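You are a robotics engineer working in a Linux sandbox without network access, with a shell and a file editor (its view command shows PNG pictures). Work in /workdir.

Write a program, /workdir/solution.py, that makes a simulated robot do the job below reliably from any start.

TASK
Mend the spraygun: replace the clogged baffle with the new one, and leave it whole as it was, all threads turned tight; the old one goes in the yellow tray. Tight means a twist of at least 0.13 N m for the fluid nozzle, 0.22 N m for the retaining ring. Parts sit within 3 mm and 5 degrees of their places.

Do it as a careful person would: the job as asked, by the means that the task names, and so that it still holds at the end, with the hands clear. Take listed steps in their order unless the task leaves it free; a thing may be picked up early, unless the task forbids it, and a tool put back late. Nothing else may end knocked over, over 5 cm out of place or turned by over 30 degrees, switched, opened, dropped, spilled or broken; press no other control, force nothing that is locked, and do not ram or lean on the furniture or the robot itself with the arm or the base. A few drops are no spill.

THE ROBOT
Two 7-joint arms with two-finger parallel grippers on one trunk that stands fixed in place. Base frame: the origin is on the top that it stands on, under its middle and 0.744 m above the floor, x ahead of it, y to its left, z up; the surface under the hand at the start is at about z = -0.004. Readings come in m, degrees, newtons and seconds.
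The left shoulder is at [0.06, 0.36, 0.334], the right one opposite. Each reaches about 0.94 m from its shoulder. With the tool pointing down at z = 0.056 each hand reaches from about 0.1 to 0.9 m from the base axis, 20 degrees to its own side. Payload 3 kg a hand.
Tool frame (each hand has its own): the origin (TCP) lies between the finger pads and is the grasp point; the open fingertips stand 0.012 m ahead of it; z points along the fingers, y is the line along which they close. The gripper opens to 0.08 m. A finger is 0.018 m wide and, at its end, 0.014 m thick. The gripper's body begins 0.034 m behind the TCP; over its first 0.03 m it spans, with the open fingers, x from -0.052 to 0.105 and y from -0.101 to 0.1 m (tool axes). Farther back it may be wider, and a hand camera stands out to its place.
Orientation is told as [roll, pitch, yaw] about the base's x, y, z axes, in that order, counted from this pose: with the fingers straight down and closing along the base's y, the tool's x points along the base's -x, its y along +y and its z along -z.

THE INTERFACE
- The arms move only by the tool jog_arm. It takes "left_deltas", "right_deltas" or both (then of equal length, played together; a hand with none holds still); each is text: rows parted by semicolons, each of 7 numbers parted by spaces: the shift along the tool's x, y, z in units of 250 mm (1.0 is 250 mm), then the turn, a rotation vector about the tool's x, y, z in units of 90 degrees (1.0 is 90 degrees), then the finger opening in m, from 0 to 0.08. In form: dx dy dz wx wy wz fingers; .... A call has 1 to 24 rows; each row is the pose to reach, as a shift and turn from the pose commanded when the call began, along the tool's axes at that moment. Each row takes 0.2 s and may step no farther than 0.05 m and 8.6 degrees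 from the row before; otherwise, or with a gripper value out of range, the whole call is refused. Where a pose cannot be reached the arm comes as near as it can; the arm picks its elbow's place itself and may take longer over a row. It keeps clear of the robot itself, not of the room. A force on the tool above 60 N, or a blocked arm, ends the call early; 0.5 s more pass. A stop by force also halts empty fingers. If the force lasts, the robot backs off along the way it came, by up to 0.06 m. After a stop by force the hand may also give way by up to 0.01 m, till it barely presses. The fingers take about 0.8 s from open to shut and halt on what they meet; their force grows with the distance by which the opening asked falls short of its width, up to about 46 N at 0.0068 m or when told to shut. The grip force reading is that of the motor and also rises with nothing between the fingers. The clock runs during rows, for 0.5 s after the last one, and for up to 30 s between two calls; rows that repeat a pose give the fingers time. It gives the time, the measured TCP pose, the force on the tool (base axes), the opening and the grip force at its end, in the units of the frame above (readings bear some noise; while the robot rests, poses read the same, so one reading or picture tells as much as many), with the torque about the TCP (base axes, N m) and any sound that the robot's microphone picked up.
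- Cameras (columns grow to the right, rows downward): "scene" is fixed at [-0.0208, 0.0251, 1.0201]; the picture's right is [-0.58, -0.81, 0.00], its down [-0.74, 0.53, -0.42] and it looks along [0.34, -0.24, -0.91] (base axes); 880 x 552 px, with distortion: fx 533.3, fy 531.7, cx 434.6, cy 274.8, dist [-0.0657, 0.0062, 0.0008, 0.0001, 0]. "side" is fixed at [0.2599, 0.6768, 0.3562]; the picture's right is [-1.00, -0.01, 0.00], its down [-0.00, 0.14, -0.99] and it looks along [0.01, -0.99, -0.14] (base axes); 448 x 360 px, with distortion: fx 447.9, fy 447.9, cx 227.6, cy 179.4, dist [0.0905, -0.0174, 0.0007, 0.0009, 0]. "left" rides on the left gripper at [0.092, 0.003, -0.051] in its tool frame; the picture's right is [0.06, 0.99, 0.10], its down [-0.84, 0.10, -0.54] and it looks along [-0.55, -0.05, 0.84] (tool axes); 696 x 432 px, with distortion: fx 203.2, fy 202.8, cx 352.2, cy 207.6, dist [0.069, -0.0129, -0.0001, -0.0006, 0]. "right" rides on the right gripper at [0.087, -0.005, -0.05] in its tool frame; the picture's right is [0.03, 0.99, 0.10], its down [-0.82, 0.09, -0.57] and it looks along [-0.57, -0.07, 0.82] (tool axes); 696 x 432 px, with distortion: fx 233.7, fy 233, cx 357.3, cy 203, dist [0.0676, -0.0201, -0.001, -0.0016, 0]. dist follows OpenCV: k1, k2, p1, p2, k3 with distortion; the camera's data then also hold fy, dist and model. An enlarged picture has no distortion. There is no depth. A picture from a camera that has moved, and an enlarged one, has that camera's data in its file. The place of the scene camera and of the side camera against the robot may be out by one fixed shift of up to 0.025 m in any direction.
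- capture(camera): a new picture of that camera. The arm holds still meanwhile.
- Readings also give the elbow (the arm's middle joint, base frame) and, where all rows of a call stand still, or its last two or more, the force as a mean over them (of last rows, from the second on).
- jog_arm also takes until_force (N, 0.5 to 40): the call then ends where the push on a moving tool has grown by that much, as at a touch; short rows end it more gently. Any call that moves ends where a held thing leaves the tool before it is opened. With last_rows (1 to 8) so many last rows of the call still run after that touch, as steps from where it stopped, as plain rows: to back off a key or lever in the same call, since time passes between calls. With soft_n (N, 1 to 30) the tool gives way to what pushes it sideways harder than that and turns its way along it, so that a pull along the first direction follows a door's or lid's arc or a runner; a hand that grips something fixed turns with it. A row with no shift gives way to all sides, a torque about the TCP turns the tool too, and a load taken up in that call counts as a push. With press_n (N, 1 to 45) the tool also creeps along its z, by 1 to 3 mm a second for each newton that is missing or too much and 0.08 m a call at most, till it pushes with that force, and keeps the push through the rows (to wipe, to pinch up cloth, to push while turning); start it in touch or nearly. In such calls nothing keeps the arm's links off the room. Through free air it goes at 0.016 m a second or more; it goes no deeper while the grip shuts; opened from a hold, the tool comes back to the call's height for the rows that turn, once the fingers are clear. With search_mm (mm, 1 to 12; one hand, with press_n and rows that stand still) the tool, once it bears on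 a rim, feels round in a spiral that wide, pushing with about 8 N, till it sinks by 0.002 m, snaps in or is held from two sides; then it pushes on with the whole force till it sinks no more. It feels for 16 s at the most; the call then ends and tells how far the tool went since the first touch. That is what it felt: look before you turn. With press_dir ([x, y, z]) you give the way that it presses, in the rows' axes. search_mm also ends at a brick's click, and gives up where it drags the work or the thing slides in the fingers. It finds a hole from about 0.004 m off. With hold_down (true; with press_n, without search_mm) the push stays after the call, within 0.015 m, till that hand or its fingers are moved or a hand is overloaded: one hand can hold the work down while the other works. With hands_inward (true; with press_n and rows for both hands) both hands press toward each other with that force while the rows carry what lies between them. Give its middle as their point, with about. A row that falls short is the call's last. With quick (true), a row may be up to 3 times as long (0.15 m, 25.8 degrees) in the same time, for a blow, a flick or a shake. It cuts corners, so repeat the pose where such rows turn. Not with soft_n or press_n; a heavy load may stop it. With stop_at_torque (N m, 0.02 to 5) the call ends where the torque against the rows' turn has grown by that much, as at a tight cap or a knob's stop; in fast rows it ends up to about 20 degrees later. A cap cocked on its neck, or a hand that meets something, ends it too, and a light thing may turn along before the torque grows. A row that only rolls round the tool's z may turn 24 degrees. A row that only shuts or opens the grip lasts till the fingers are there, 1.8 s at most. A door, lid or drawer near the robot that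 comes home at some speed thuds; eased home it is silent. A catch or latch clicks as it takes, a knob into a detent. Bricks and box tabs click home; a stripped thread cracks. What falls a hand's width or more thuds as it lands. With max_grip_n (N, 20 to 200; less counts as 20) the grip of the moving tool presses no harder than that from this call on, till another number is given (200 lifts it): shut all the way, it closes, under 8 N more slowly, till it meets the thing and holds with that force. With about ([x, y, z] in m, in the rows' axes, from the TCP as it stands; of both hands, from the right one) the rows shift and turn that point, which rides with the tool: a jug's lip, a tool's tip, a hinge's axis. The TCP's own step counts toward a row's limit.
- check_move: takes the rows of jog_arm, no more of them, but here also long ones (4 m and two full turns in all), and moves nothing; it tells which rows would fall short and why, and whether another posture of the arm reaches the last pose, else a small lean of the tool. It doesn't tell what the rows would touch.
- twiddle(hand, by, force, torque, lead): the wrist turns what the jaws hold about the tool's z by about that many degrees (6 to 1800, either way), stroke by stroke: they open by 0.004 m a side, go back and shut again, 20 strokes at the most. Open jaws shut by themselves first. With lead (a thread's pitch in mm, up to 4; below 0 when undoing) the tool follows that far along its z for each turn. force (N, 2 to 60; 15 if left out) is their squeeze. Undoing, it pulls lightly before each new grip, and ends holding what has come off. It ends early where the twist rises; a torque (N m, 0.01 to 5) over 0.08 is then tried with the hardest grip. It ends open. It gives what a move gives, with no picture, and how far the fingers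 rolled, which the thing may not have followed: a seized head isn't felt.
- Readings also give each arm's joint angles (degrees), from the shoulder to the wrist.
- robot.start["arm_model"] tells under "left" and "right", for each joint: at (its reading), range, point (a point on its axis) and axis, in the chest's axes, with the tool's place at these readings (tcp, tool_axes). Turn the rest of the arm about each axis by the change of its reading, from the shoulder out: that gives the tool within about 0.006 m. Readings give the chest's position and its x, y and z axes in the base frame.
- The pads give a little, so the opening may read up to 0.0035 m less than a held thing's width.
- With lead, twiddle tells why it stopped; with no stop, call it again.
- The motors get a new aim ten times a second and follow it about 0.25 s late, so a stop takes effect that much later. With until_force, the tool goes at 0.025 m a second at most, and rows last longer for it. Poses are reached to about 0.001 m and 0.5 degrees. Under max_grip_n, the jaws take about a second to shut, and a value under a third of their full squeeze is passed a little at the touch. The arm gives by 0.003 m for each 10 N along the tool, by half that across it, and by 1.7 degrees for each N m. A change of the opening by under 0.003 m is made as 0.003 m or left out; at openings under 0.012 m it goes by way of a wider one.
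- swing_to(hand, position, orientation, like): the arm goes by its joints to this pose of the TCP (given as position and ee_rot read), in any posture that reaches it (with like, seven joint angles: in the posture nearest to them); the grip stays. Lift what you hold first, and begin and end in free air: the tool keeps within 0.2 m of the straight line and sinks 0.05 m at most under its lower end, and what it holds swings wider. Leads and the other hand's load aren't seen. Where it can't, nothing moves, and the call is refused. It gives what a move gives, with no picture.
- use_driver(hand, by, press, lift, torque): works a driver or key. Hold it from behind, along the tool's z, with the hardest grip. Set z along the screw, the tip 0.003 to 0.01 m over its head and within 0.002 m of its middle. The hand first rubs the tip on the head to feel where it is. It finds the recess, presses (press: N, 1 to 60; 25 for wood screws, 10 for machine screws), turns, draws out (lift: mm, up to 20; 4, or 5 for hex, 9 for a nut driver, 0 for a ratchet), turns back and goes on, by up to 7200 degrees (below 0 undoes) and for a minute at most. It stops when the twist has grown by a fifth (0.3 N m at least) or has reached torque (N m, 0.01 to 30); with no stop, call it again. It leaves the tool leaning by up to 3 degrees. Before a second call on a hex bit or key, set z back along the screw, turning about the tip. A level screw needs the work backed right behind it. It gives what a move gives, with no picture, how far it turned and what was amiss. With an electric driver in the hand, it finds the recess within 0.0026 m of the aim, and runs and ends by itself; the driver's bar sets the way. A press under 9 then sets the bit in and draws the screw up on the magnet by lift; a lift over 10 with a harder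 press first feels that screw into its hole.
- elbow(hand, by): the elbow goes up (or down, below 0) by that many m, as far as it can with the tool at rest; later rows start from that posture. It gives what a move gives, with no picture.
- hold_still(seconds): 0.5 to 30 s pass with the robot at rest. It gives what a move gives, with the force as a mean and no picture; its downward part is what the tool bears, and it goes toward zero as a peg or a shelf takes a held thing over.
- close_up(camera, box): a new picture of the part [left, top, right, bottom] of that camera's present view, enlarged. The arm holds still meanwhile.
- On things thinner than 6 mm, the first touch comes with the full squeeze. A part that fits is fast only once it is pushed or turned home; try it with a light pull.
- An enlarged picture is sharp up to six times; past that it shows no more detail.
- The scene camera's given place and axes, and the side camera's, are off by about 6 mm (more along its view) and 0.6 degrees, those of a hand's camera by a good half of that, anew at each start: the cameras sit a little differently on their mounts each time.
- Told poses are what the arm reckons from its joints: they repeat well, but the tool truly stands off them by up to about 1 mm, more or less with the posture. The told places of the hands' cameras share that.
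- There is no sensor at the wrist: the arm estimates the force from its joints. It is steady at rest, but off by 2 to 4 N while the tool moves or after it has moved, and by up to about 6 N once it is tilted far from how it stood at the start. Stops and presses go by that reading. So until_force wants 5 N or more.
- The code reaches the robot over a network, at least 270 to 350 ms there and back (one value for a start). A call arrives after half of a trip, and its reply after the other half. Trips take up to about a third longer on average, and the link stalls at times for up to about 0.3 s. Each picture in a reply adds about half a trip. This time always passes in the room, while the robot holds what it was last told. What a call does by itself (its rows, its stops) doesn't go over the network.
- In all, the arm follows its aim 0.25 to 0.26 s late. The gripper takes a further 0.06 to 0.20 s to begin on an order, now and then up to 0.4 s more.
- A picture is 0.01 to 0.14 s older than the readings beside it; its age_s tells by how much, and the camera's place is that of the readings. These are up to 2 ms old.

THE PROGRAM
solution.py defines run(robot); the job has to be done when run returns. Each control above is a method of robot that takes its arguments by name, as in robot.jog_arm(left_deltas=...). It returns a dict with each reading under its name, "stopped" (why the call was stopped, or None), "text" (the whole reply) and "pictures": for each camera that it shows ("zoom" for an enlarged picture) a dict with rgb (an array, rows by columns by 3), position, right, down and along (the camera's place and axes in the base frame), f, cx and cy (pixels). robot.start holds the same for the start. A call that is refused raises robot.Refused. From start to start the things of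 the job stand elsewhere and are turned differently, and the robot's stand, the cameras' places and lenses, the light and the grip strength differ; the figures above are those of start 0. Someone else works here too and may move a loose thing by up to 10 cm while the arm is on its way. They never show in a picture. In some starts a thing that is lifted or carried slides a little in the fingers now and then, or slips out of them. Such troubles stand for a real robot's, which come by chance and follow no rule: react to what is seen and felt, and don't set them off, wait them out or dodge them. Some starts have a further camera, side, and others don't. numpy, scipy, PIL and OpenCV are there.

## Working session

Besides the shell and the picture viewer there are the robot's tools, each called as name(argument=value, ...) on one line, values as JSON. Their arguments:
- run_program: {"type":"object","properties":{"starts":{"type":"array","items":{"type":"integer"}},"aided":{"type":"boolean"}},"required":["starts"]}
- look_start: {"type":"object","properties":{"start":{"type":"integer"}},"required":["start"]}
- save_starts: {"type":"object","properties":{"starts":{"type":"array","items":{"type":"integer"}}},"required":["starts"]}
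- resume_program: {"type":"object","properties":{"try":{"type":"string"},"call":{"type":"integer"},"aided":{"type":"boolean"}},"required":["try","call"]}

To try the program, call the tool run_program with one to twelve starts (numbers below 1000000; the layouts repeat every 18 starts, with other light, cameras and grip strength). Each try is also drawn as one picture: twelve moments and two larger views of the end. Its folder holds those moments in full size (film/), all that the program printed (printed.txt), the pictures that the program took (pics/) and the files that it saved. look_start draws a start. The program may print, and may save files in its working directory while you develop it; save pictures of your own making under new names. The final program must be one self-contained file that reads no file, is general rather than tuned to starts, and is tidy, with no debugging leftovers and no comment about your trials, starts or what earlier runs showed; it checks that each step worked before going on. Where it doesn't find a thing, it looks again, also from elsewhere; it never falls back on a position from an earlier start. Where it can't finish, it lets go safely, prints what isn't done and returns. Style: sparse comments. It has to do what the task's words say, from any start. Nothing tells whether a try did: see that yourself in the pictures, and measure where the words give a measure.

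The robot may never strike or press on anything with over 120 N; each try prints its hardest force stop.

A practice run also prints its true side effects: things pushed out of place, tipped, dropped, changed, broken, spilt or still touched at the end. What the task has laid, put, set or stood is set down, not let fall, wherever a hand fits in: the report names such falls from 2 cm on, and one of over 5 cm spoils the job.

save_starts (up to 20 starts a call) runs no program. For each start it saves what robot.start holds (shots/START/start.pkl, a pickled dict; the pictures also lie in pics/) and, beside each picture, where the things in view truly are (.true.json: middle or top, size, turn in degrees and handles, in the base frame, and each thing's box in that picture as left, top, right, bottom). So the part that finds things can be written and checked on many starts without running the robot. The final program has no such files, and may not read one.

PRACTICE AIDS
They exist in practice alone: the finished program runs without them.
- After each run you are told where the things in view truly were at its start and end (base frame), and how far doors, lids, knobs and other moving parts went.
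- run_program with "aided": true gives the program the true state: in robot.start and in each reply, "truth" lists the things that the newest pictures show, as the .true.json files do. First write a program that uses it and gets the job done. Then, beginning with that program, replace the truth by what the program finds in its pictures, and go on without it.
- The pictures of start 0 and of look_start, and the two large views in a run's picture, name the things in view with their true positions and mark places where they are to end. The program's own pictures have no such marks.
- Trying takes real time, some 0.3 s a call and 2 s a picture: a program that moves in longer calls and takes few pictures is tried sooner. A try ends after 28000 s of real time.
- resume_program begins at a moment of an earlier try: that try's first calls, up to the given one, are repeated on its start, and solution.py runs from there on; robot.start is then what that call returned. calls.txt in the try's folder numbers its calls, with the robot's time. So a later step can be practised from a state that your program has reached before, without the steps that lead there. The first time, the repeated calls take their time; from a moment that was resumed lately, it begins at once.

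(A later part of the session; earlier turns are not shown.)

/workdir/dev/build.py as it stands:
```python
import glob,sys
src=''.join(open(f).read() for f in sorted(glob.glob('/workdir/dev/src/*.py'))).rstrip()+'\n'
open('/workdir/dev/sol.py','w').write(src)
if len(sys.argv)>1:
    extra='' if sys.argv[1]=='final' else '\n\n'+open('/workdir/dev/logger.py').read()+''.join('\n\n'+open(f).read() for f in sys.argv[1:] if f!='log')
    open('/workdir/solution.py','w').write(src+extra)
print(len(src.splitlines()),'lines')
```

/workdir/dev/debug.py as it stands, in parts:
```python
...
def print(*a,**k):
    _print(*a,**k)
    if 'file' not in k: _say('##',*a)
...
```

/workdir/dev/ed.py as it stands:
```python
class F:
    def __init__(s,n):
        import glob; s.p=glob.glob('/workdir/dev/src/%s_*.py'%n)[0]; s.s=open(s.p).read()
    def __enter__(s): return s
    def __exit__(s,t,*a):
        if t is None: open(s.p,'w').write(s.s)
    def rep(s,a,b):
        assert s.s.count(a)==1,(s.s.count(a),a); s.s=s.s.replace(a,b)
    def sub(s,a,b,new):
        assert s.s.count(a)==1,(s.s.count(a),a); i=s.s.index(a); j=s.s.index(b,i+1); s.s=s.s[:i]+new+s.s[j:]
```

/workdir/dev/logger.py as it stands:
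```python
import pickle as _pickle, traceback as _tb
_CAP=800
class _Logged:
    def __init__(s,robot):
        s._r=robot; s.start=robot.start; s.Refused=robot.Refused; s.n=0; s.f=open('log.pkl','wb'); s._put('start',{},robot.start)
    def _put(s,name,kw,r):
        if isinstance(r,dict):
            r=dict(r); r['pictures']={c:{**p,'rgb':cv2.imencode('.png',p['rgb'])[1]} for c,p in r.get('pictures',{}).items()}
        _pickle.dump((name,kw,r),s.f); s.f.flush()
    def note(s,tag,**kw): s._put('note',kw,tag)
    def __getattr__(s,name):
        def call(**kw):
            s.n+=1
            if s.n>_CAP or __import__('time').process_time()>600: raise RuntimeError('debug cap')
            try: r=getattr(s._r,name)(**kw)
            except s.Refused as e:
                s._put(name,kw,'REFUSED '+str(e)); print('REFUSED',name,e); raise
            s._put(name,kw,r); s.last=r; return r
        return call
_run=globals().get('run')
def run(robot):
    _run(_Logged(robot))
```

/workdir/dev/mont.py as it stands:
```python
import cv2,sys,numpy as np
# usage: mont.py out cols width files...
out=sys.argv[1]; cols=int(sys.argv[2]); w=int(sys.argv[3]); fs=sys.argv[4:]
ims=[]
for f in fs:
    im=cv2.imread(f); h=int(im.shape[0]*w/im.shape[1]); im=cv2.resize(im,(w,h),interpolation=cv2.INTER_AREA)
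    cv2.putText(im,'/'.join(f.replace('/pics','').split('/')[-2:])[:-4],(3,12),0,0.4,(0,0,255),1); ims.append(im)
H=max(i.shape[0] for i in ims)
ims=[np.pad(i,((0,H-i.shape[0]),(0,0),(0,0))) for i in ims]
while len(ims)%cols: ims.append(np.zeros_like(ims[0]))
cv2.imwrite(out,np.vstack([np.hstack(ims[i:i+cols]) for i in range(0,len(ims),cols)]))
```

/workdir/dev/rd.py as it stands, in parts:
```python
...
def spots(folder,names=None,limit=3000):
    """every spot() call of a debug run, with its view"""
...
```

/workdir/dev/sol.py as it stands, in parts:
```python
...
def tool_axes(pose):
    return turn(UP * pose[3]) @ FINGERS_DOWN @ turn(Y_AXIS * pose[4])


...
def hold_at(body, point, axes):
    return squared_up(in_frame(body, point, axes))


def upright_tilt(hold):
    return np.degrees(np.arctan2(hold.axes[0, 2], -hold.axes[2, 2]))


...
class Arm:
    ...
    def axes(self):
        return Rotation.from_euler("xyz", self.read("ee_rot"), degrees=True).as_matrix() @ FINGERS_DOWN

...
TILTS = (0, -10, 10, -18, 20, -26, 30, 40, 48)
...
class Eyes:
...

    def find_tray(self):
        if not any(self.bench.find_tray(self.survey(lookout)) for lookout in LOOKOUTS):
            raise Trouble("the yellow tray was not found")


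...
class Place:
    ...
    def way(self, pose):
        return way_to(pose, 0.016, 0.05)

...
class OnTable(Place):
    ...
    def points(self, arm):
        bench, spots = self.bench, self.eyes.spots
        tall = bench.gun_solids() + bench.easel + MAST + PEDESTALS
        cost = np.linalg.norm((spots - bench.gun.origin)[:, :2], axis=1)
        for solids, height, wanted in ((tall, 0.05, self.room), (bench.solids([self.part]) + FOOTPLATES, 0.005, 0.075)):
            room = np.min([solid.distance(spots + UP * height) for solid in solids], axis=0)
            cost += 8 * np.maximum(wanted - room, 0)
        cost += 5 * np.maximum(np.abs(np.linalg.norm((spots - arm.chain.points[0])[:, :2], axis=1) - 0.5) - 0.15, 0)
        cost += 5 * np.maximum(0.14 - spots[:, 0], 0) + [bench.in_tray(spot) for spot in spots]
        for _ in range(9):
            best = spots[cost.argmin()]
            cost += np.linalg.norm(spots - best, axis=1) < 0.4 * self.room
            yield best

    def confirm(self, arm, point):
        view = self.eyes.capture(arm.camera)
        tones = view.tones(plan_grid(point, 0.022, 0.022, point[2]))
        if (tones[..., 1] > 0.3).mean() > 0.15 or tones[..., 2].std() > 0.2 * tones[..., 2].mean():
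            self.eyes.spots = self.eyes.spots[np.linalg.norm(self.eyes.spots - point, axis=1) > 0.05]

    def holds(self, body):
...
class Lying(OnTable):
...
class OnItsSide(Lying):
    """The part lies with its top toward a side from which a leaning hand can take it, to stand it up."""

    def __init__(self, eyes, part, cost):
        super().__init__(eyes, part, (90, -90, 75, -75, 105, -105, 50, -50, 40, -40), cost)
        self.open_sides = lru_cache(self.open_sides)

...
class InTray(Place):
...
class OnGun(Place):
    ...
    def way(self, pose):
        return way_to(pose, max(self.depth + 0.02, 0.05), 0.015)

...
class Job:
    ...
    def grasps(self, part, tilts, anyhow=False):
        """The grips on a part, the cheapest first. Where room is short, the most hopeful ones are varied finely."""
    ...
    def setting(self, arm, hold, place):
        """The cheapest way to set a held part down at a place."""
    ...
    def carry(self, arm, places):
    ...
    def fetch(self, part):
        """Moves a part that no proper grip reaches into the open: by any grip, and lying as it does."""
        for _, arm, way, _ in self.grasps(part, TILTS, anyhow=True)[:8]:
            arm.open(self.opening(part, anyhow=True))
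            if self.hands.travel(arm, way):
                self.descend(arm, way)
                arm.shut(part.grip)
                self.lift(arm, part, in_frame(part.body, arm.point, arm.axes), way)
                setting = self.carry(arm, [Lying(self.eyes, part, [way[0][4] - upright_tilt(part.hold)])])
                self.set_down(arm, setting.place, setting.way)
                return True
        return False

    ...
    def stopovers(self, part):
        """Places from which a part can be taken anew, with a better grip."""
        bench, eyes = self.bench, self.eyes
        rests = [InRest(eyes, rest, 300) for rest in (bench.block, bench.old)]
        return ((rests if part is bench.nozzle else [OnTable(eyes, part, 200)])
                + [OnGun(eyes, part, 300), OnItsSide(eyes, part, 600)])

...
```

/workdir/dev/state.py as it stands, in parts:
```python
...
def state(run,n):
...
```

run_program(starts=[54,61,63,64,67,68,69,70,71,72,73,74], aided=true)

```text
start 54: the program ran to its end; ended at 905 s after 370 calls; force stops 0; side effects: none; picture: runs/051_start54/film.png
truly, at the start (base frame, m): baffle middle [0.107, -0.232, 0.002], turned -63.0 degrees; air cap middle [0.299, 0.026, 0.159], turned -87.0 degrees; retaining ring middle [0.299, 0.026, 0.138], turned -87.0 degrees; yellow tray top [0.174, -0.162, 0.0], turned 98.0 degrees; leaflet middle [0.584, -0.147, 0.135], turned -100.0 degrees
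truly, at the end (base frame, m): baffle middle [0.107, -0.232, 0.002], turned -63.0 degrees; air cap middle [0.414, 0.302, 0.009], turned 114.0 degrees; fluid nozzle middle [0.401, 0.195, 0.016], turned 178.0 degrees; retaining ring middle [0.495, 0.222, 0.008], turned 147.0 degrees; clogged baffle middle [0.399, 0.255, 0.009], turned 120.0 degrees; yellow tray top [0.174, -0.162, 0.0], turned 98.0 degrees
done: find the gun
done: find the new baffle
done: take the retaining ring off
the air cap slipped out of the fingers; trying again
no good grip was found on the air cap; trying again
done: take the air cap off
done: take the fluid nozzle out
the clogged baffle slipped out of the fingers; trying again
no good grip was found on the clogged baffle; trying again
the clogged baffle slipped out of the fingers; trying again
no good grip was found on the clogged baffle; trying again
no good grip was found on the clogged baffle; trying again
the clogged baffle slipped out of the fingers; trying again
no good grip was found on the clogged baffle; trying again
no good grip was found on the clogged baffle; trying again
no good grip was found on the clogged baffle; trying again
stopped: the clogged baffle could not be brought to its place
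not done: put the clogged baffle in the tray; fit the new baffle; fit and tighten the fluid nozzle; fit the air cap; fit and tighten the retaining ring; see that the clogged baffle is in the tray

start 61: the program ran to its end; ended at 1468 s after 491 calls; force stops 0; side effects: none; picture: runs/051_start61/film.png
truly, at the start (base frame, m): baffle middle [0.164, -0.258, 0.002], turned -6.0 degrees; air cap middle [0.249, -0.012, 0.176], turned -86.0 degrees; retaining ring middle [0.249, -0.012, 0.153], turned -86.0 degrees; yellow tray top [0.054, -0.161, 0.0], turned -164.0 degrees; leaflet middle [0.536, -0.016, 0.13], turned -76.0 degrees
truly, at the end (base frame, m): baffle middle [0.249, -0.012, 0.153], turned -171.0 degrees; air cap middle [0.249, -0.012, 0.176], turned -86.0 degrees; fluid nozzle middle [0.249, -0.012, 0.165], turned 176.0 degrees; retaining ring middle [0.249, -0.012, 0.153], turned 141.0 degrees; clogged baffle middle [0.059, -0.165, 0.006], turned 150.0 degrees; yellow tray top [0.054, -0.162, 0.0], turned -164.0 degrees
done: find the gun
done: find the new baffle
the retaining ring slipped out of the fingers; trying again
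done: take the retaining ring off
done: take the air cap off
done: take the fluid nozzle out
done: put the clogged baffle in the tray
the fingers did not close on the new baffle; trying again
done: fit the new baffle
the fluid nozzle slipped out of the fingers; trying again
done: fit and tighten the fluid nozzle
the air cap slipped out of the fingers; trying again
done: fit the air cap
done: fit and tighten the retaining ring
done: see that the clogged baffle is in the tray

start 63: the program ran to its end; ended at 1296 s after 429 calls; force stops 0; side effects: none; picture: runs/051_start63/film.png
truly, at the start (base frame, m): baffle middle [0.133, -0.043, -0.005], turned -151.0 degrees; air cap middle [0.199, 0.091, 0.155], turned -91.0 degrees; retaining ring middle [0.199, 0.091, 0.134], turned -91.0 degrees; yellow tray top [0.077, -0.167, -0.006], turned 23.0 degrees; cleaner tin middle [0.541, 0.517, 0.055], turned -99.0 degrees; leaflet middle [0.393, -0.173, 0.117], turned -84.0 degrees
truly, at the end (base frame, m): baffle middle [0.2, 0.09, 0.135], turned -145.0 degrees; air cap middle [0.2, 0.091, 0.155], turned -92.0 degrees; retaining ring middle [0.199, 0.091, 0.134], turned 49.0 degrees; clogged baffle middle [0.074, -0.171, -0.001], turned -31.0 degrees; yellow tray top [0.077, -0.167, -0.006], turned 23.0 degrees
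done: find the gun
done: find the new baffle
the retaining ring slipped out of the fingers; trying again
done: take the retaining ring off
done: take the air cap off
done: take the fluid nozzle out
done: put the clogged baffle in the tray
the new baffle slipped out of the fingers; trying again
done: fit the new baffle
the fluid nozzle slipped out of the fingers; trying again
done: fit and tighten the fluid nozzle
done: fit the air cap
done: fit and tighten the retaining ring
done: see that the clogged baffle is in the tray

start 64: the program ran to its end; ended at 2211 s after 831 calls; force stops 0; side effects: gun nozzle on the floor; picture: runs/051_start64/film.png
truly, at the start (base frame, m): baffle middle [0.179, -0.077, -0.002], turned -51.0 degrees; air cap middle [0.078, -0.092, 0.16], turned 85.0 degrees; retaining ring middle [0.078, -0.092, 0.138], turned 85.0 degrees; yellow tray top [0.184, 0.132, -0.004], turned -58.0 degrees
truly, at the end (base frame, m): baffle middle [0.079, -0.092, 0.139], turned 2.0 degrees; air cap middle [0.259, -0.041, 0.008], turned 85.0 degrees; retaining ring middle [0.223, -0.153, 0.005], turned 103.0 degrees; clogged baffle middle [0.182, 0.133, 0.002], turned 52.0 degrees; yellow tray top [0.184, 0.133, -0.004], turned -58.0 degrees
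done: find the gun
done: find the new baffle
the retaining ring slipped out of the fingers; trying again
done: take the retaining ring off
done: take the air cap off
the fluid nozzle slipped out of the fingers; trying again
done: take the fluid nozzle out
done: put the clogged baffle in the tray
the right arm was stopped: the pose is out of reach; trying again
done: fit the new baffle
the fluid nozzle slipped out of the fingers; trying again
the fluid nozzle was not found; trying again
the fluid nozzle was not found; trying again
stopped: the fluid nozzle was not found
not done: fit and tighten the fluid nozzle; fit the air cap; fit and tighten the retaining ring; see that the clogged baffle is in the tray

start 67: the program ran to its end; ended at 1136 s after 368 calls; force stops 0; side effects: none; picture: runs/051_start67/film.png
truly, at the start (base frame, m): baffle middle [0.157, -0.221, 0.004], turned -143.0 degrees; air cap middle [0.117, -0.02, 0.179], turned -50.0 degrees; retaining ring middle [0.117, -0.02, 0.156], turned -50.0 degrees; yellow tray top [0.347, -0.317, 0.002], turned -42.0 degrees; leaflet middle [0.382, 0.1, 0.137], turned -44.0 degrees; yellow tray middle [0.347, -0.317, 0.01], turned -42.0 degrees
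truly, at the end (base frame, m): baffle middle [0.118, -0.02, 0.156], turned -18.0 degrees; air cap middle [0.329, -0.096, 0.015], turned -36.0 degrees; fluid nozzle middle [0.05, 0.038, 0.008], turned 14.0 degrees; retaining ring middle [0.361, -0.177, 0.011], turned -42.0 degrees; clogged baffle middle [0.348, -0.318, 0.008], turned -124.0 degrees; yellow tray top [0.347, -0.317, 0.002], turned -42.0 degrees
done: find the gun
done: find the new baffle
done: take the retaining ring off
the air cap slipped out of the fingers; trying again
done: take the air cap off
the fluid nozzle slipped out of the fingers; trying again
no good grip was found on the fluid nozzle; trying again
no good grip was found on the fluid nozzle; trying again
no good grip was found on the fluid nozzle; trying again
no good grip was found on the fluid nozzle; trying again
done: take the fluid nozzle out
done: put the clogged baffle in the tray
done: fit the new baffle
no good grip was found on the fluid nozzle; trying again
no good grip was found on the fluid nozzle; trying again
no good grip was found on the fluid nozzle; trying again
no good grip was found on the fluid nozzle; trying again
no good grip was found on the fluid nozzle; trying again
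no good grip was found on the fluid nozzle; trying again
no good grip was found on the fluid nozzle; trying again
no good grip was found on the fluid nozzle; trying again
no good grip was found on the fluid nozzle; trying again
stopped: the fluid nozzle could not be brought to its place
not done: fit and tighten the fluid nozzle; fit the air cap; fit and tighten the retaining ring; see that the clogged baffle is in the tray

start 68: the program ran to its end; ended at 1484 s after 517 calls; force stops 0; side effects: none; picture: runs/051_start68/film.png
truly, at the start (base frame, m): baffle middle [0.148, -0.007, -0.001], turned 147.0 degrees; air cap middle [0.256, 0.022, 0.177], turned -89.0 degrees; retaining ring middle [0.256, 0.022, 0.154], turned -89.0 degrees; yellow tray top [0.241, -0.318, -0.003], turned -81.0 degrees; leaflet middle [0.529, -0.019, 0.126], turned -103.0 degrees
truly, at the end (base frame, m): 
done: find the gun
done: find the new baffle
the retaining ring slipped out of the fingers; trying again
done: take the retaining ring off
done: take the air cap off
the fluid nozzle slipped out of the fingers; trying again
the fluid nozzle slipped out of the fingers; trying again
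the fluid nozzle slipped out of the fingers; trying again
done: take the fluid nozzle out
the clogged baffle slipped out of the fingers; trying again
done: put the clogged baffle in the tray
done: fit the new baffle
done: fit and tighten the fluid nozzle
done: fit the air cap
the left arm was stopped: the pose is out of reach; trying again
done: fit and tighten the retaining ring
done: see that the clogged baffle is in the tray

start 69: the program ran to its end; ended at 1170 s after 399 calls; force stops 0; side effects: none; picture: runs/051_start69/film.png
truly, at the start (base frame, m): baffle middle [0.024, -0.121, 0.001], turned -161.0 degrees; air cap middle [0.167, 0.014, 0.174], turned -85.0 degrees; retaining ring middle [0.167, 0.014, 0.151], turned -85.0 degrees; yellow tray top [0.221, -0.288, -0.001], turned -59.0 degrees; leaflet middle [0.448, -0.145, 0.118], turned -76.0 degrees
truly, at the end (base frame, m): baffle middle [0.168, 0.014, 0.151], turned -63.0 degrees; air cap middle [0.167, 0.014, 0.174], turned -85.0 degrees; fluid nozzle middle [0.167, 0.014, 0.164], turned -37.0 degrees; retaining ring middle [0.167, 0.014, 0.151], turned 154.0 degrees; clogged baffle middle [0.225, -0.282, 0.004], turned -85.0 degrees; yellow tray top [0.221, -0.288, -0.001], turned -59.0 degrees
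done: find the gun
done: find the new baffle
done: take the retaining ring off
done: take the air cap off
done: take the fluid nozzle out
done: put the clogged baffle in the tray
done: fit the new baffle
the fluid nozzle slipped out of the fingers; trying again
done: fit and tighten the fluid nozzle
done: fit the air cap
done: fit and tighten the retaining ring
done: see that the clogged baffle is in the tray

start 70: the program ran to its end; ended at 1539 s after 521 calls; force stops 0; side effects: gun baffle old was dropped, not set down; picture: runs/051_start70/film.png
truly, at the start (base frame, m): baffle middle [0.178, -0.064, 0.0], turned -133.0 degrees; air cap middle [0.283, -0.008, 0.166], turned -93.0 degrees; retaining ring middle [0.283, -0.008, 0.144], turned -93.0 degrees; yellow tray top [0.22, -0.302, -0.001], turned -125.0 degrees; leaflet middle [0.505, -0.289, 0.117], turned -90.0 degrees
truly, at the end (base frame, m): baffle middle [0.283, -0.008, 0.144], turned 133.0 degrees; air cap middle [0.283, -0.008, 0.166], turned -93.0 degrees; retaining ring middle [0.283, -0.008, 0.144], turned -107.0 degrees; clogged baffle middle [0.261, -0.344, 0.004], turned 6.0 degrees; yellow tray top [0.262, -0.344, -0.001], turned -122.0 degrees
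done: find the gun
done: find the new baffle
the retaining ring slipped out of the fingers; trying again
done: take the retaining ring off
the air cap slipped out of the fingers; trying again
done: take the air cap off
done: take the fluid nozzle out
the clogged baffle slipped out of the fingers; trying again
no good grip was found on the clogged baffle; trying again
no good grip was found on the clogged baffle; trying again
no good grip was found on the clogged baffle; trying again
no good grip was found on the clogged baffle; trying again
the clogged baffle has been moved; trying again
done: put the clogged baffle in the tray
done: fit the new baffle
done: fit and tighten the fluid nozzle
done: fit the air cap
done: fit and tighten the retaining ring
done: see that the clogged baffle is in the tray

start 71: the program ran to its end; ended at 1281 s after 475 calls; force stops 0; side effects: none; picture: runs/051_start71/film.png
truly, at the start (base frame, m): baffle middle [0.174, -0.092, -0.001], turned 37.0 degrees; air cap middle [0.245, -0.012, 0.161], turned -87.0 degrees; retaining ring middle [0.245, -0.012, 0.14], turned -87.0 degrees; yellow tray top [0.305, -0.28, -0.003], turned -103.0 degrees; leaflet middle [0.544, -0.104, 0.118], turned -99.0 degrees
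truly, at the end (base frame, m): baffle middle [0.245, -0.012, 0.14], turned 102.0 degrees; air cap middle [0.246, -0.012, 0.161], turned -88.0 degrees; fluid nozzle middle [0.245, -0.012, 0.152], turned -101.0 degrees; retaining ring middle [0.245, -0.012, 0.14], turned -106.0 degrees; clogged baffle middle [0.309, -0.278, 0.002], turned -101.0 degrees; yellow tray top [0.305, -0.28, -0.003], turned -103.0 degrees
done: find the gun
done: find the new baffle
done: take the retaining ring off
done: take the air cap off
the fluid nozzle slipped out of the fingers; trying again
done: take the fluid nozzle out
done: put the clogged baffle in the tray
the new baffle slipped out of the fingers; trying again
the new baffle slipped out of the fingers; trying again
done: fit the new baffle
done: fit and tighten the fluid nozzle
done: fit the air cap
done: fit and tighten the retaining ring
done: see that the clogged baffle is in the tray

start 72: the program ran to its end; ended at 1294 s after 474 calls; force stops 0; side effects: none; picture: runs/051_start72/film.png
truly, at the start (base frame, m): baffle middle [0.107, -0.232, 0.002], turned -63.0 degrees; air cap middle [0.299, 0.026, 0.159], turned -87.0 degrees; retaining ring middle [0.299, 0.026, 0.138], turned -87.0 degrees; yellow tray top [0.174, -0.162, 0.0], turned 98.0 degrees; leaflet middle [0.584, -0.147, 0.135], turned -100.0 degrees
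truly, at the end (base frame, m): baffle middle [0.299, 0.025, 0.139], turned -70.0 degrees; air cap middle [0.299, 0.026, 0.159], turned -87.0 degrees; retaining ring middle [0.299, 0.026, 0.138], turned 112.0 degrees; clogged baffle middle [0.173, -0.16, 0.005], turned -102.0 degrees; yellow tray top [0.174, -0.162, 0.0], turned 98.0 degrees
done: find the gun
done: find the new baffle
done: take the retaining ring off
done: take the air cap off
the fluid nozzle slipped out of the fingers; trying again
done: take the fluid nozzle out
done: put the clogged baffle in the tray
the new baffle slipped out of the fingers; trying again
done: fit the new baffle
done: fit and tighten the fluid nozzle
done: fit the air cap
the retaining ring slipped out of the fingers; trying again
done: fit and tighten the retaining ring
done: see that the clogged baffle is in the tray

start 73: the program ran to its end; ended at 727 s after 237 calls; force stops 0; side effects: gun baffle old was dropped, not set down; picture: runs/051_start73/film.png
truly, at the start (base frame, m): baffle middle [0.157, -0.158, 0.006], turned 72.0 degrees; air cap middle [0.116, 0.044, 0.18], turned -51.0 degrees; retaining ring middle [0.116, 0.044, 0.156], turned -51.0 degrees; yellow tray top [0.305, -0.237, 0.004], turned -52.0 degrees; leaflet middle [0.497, 0.028, 0.134], turned -65.0 degrees
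truly, at the end (base frame, m): baffle middle [0.157, -0.158, 0.006], turned 72.0 degrees; air cap middle [0.345, -0.095, 0.017], turned -38.0 degrees; fluid nozzle middle [0.157, -0.157, 0.018], turned 116.0 degrees; retaining ring middle [0.296, 0.032, 0.013], turned -5.0 degrees; clogged baffle middle [0.076, -0.257, 0.014], turned -122.0 degrees; yellow tray top [0.305, -0.237, 0.004], turned -52.0 degrees; cleaner tin middle [0.127, 0.592, 0.067], turned 3.0 degrees
done: find the gun
done: find the new baffle
the retaining ring slipped out of the fingers; trying again
done: take the retaining ring off
done: take the air cap off
done: take the fluid nozzle out
the clogged baffle slipped out of the fingers; trying again
no good grip was found on the clogged baffle; trying again
no good grip was found on the clogged baffle; trying again
no good grip was found on the clogged baffle; trying again
no good grip was found on the clogged baffle; trying again
no good grip was found on the clogged baffle; trying again
no good grip was found on the clogged baffle; trying again
no good grip was found on the clogged baffle; trying again
no good grip was found on the clogged baffle; trying again
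stopped: the clogged baffle could not be brought to its place
not done: put the clogged baffle in the tray; fit the new baffle; fit and tighten the fluid nozzle; fit the air cap; fit and tighten the retaining ring; see that the clogged baffle is in the tray

start 74: the program ran to its end; ended at 1208 s after 447 calls; force stops 0; side effects: none; picture: runs/051_start74/film.png
truly, at the start (base frame, m): baffle middle [0.309, -0.017, -0.001], turned -147.0 degrees; air cap middle [0.266, -0.05, 0.157], turned -86.0 degrees; retaining ring middle [0.266, -0.05, 0.136], turned -86.0 degrees; yellow tray top [0.132, -0.123, -0.002], turned -18.0 degrees; leaflet middle [0.578, -0.272, 0.134], turned -75.0 degrees; cleaner tin middle [0.59, 0.316, 0.06], turned -50.0 degrees
truly, at the end (base frame, m): baffle middle [0.266, -0.049, 0.136], turned -95.0 degrees; air cap middle [0.266, -0.05, 0.157], turned -86.0 degrees; fluid nozzle middle [0.266, -0.05, 0.148], turned -178.0 degrees; retaining ring middle [0.266, -0.05, 0.136], turned -129.0 degrees; clogged baffle middle [0.135, -0.124, 0.003], turned 122.0 degrees; yellow tray top [0.132, -0.123, -0.002], turned -18.0 degrees
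done: find the gun
done: find the new baffle
done: take the retaining ring off
the air cap slipped out of the fingers; trying again
done: take the air cap off
done: take the fluid nozzle out
done: put the clogged baffle in the tray
done: fit the new baffle
done: fit and tighten the fluid nozzle
the air cap slipped out of the fingers; trying again
the air cap slipped out of the fingers; trying again
the air cap slipped out of the fingers; trying again
done: fit the air cap
done: fit and tighten the retaining ring
done: see that the clogged baffle is in the tray
```

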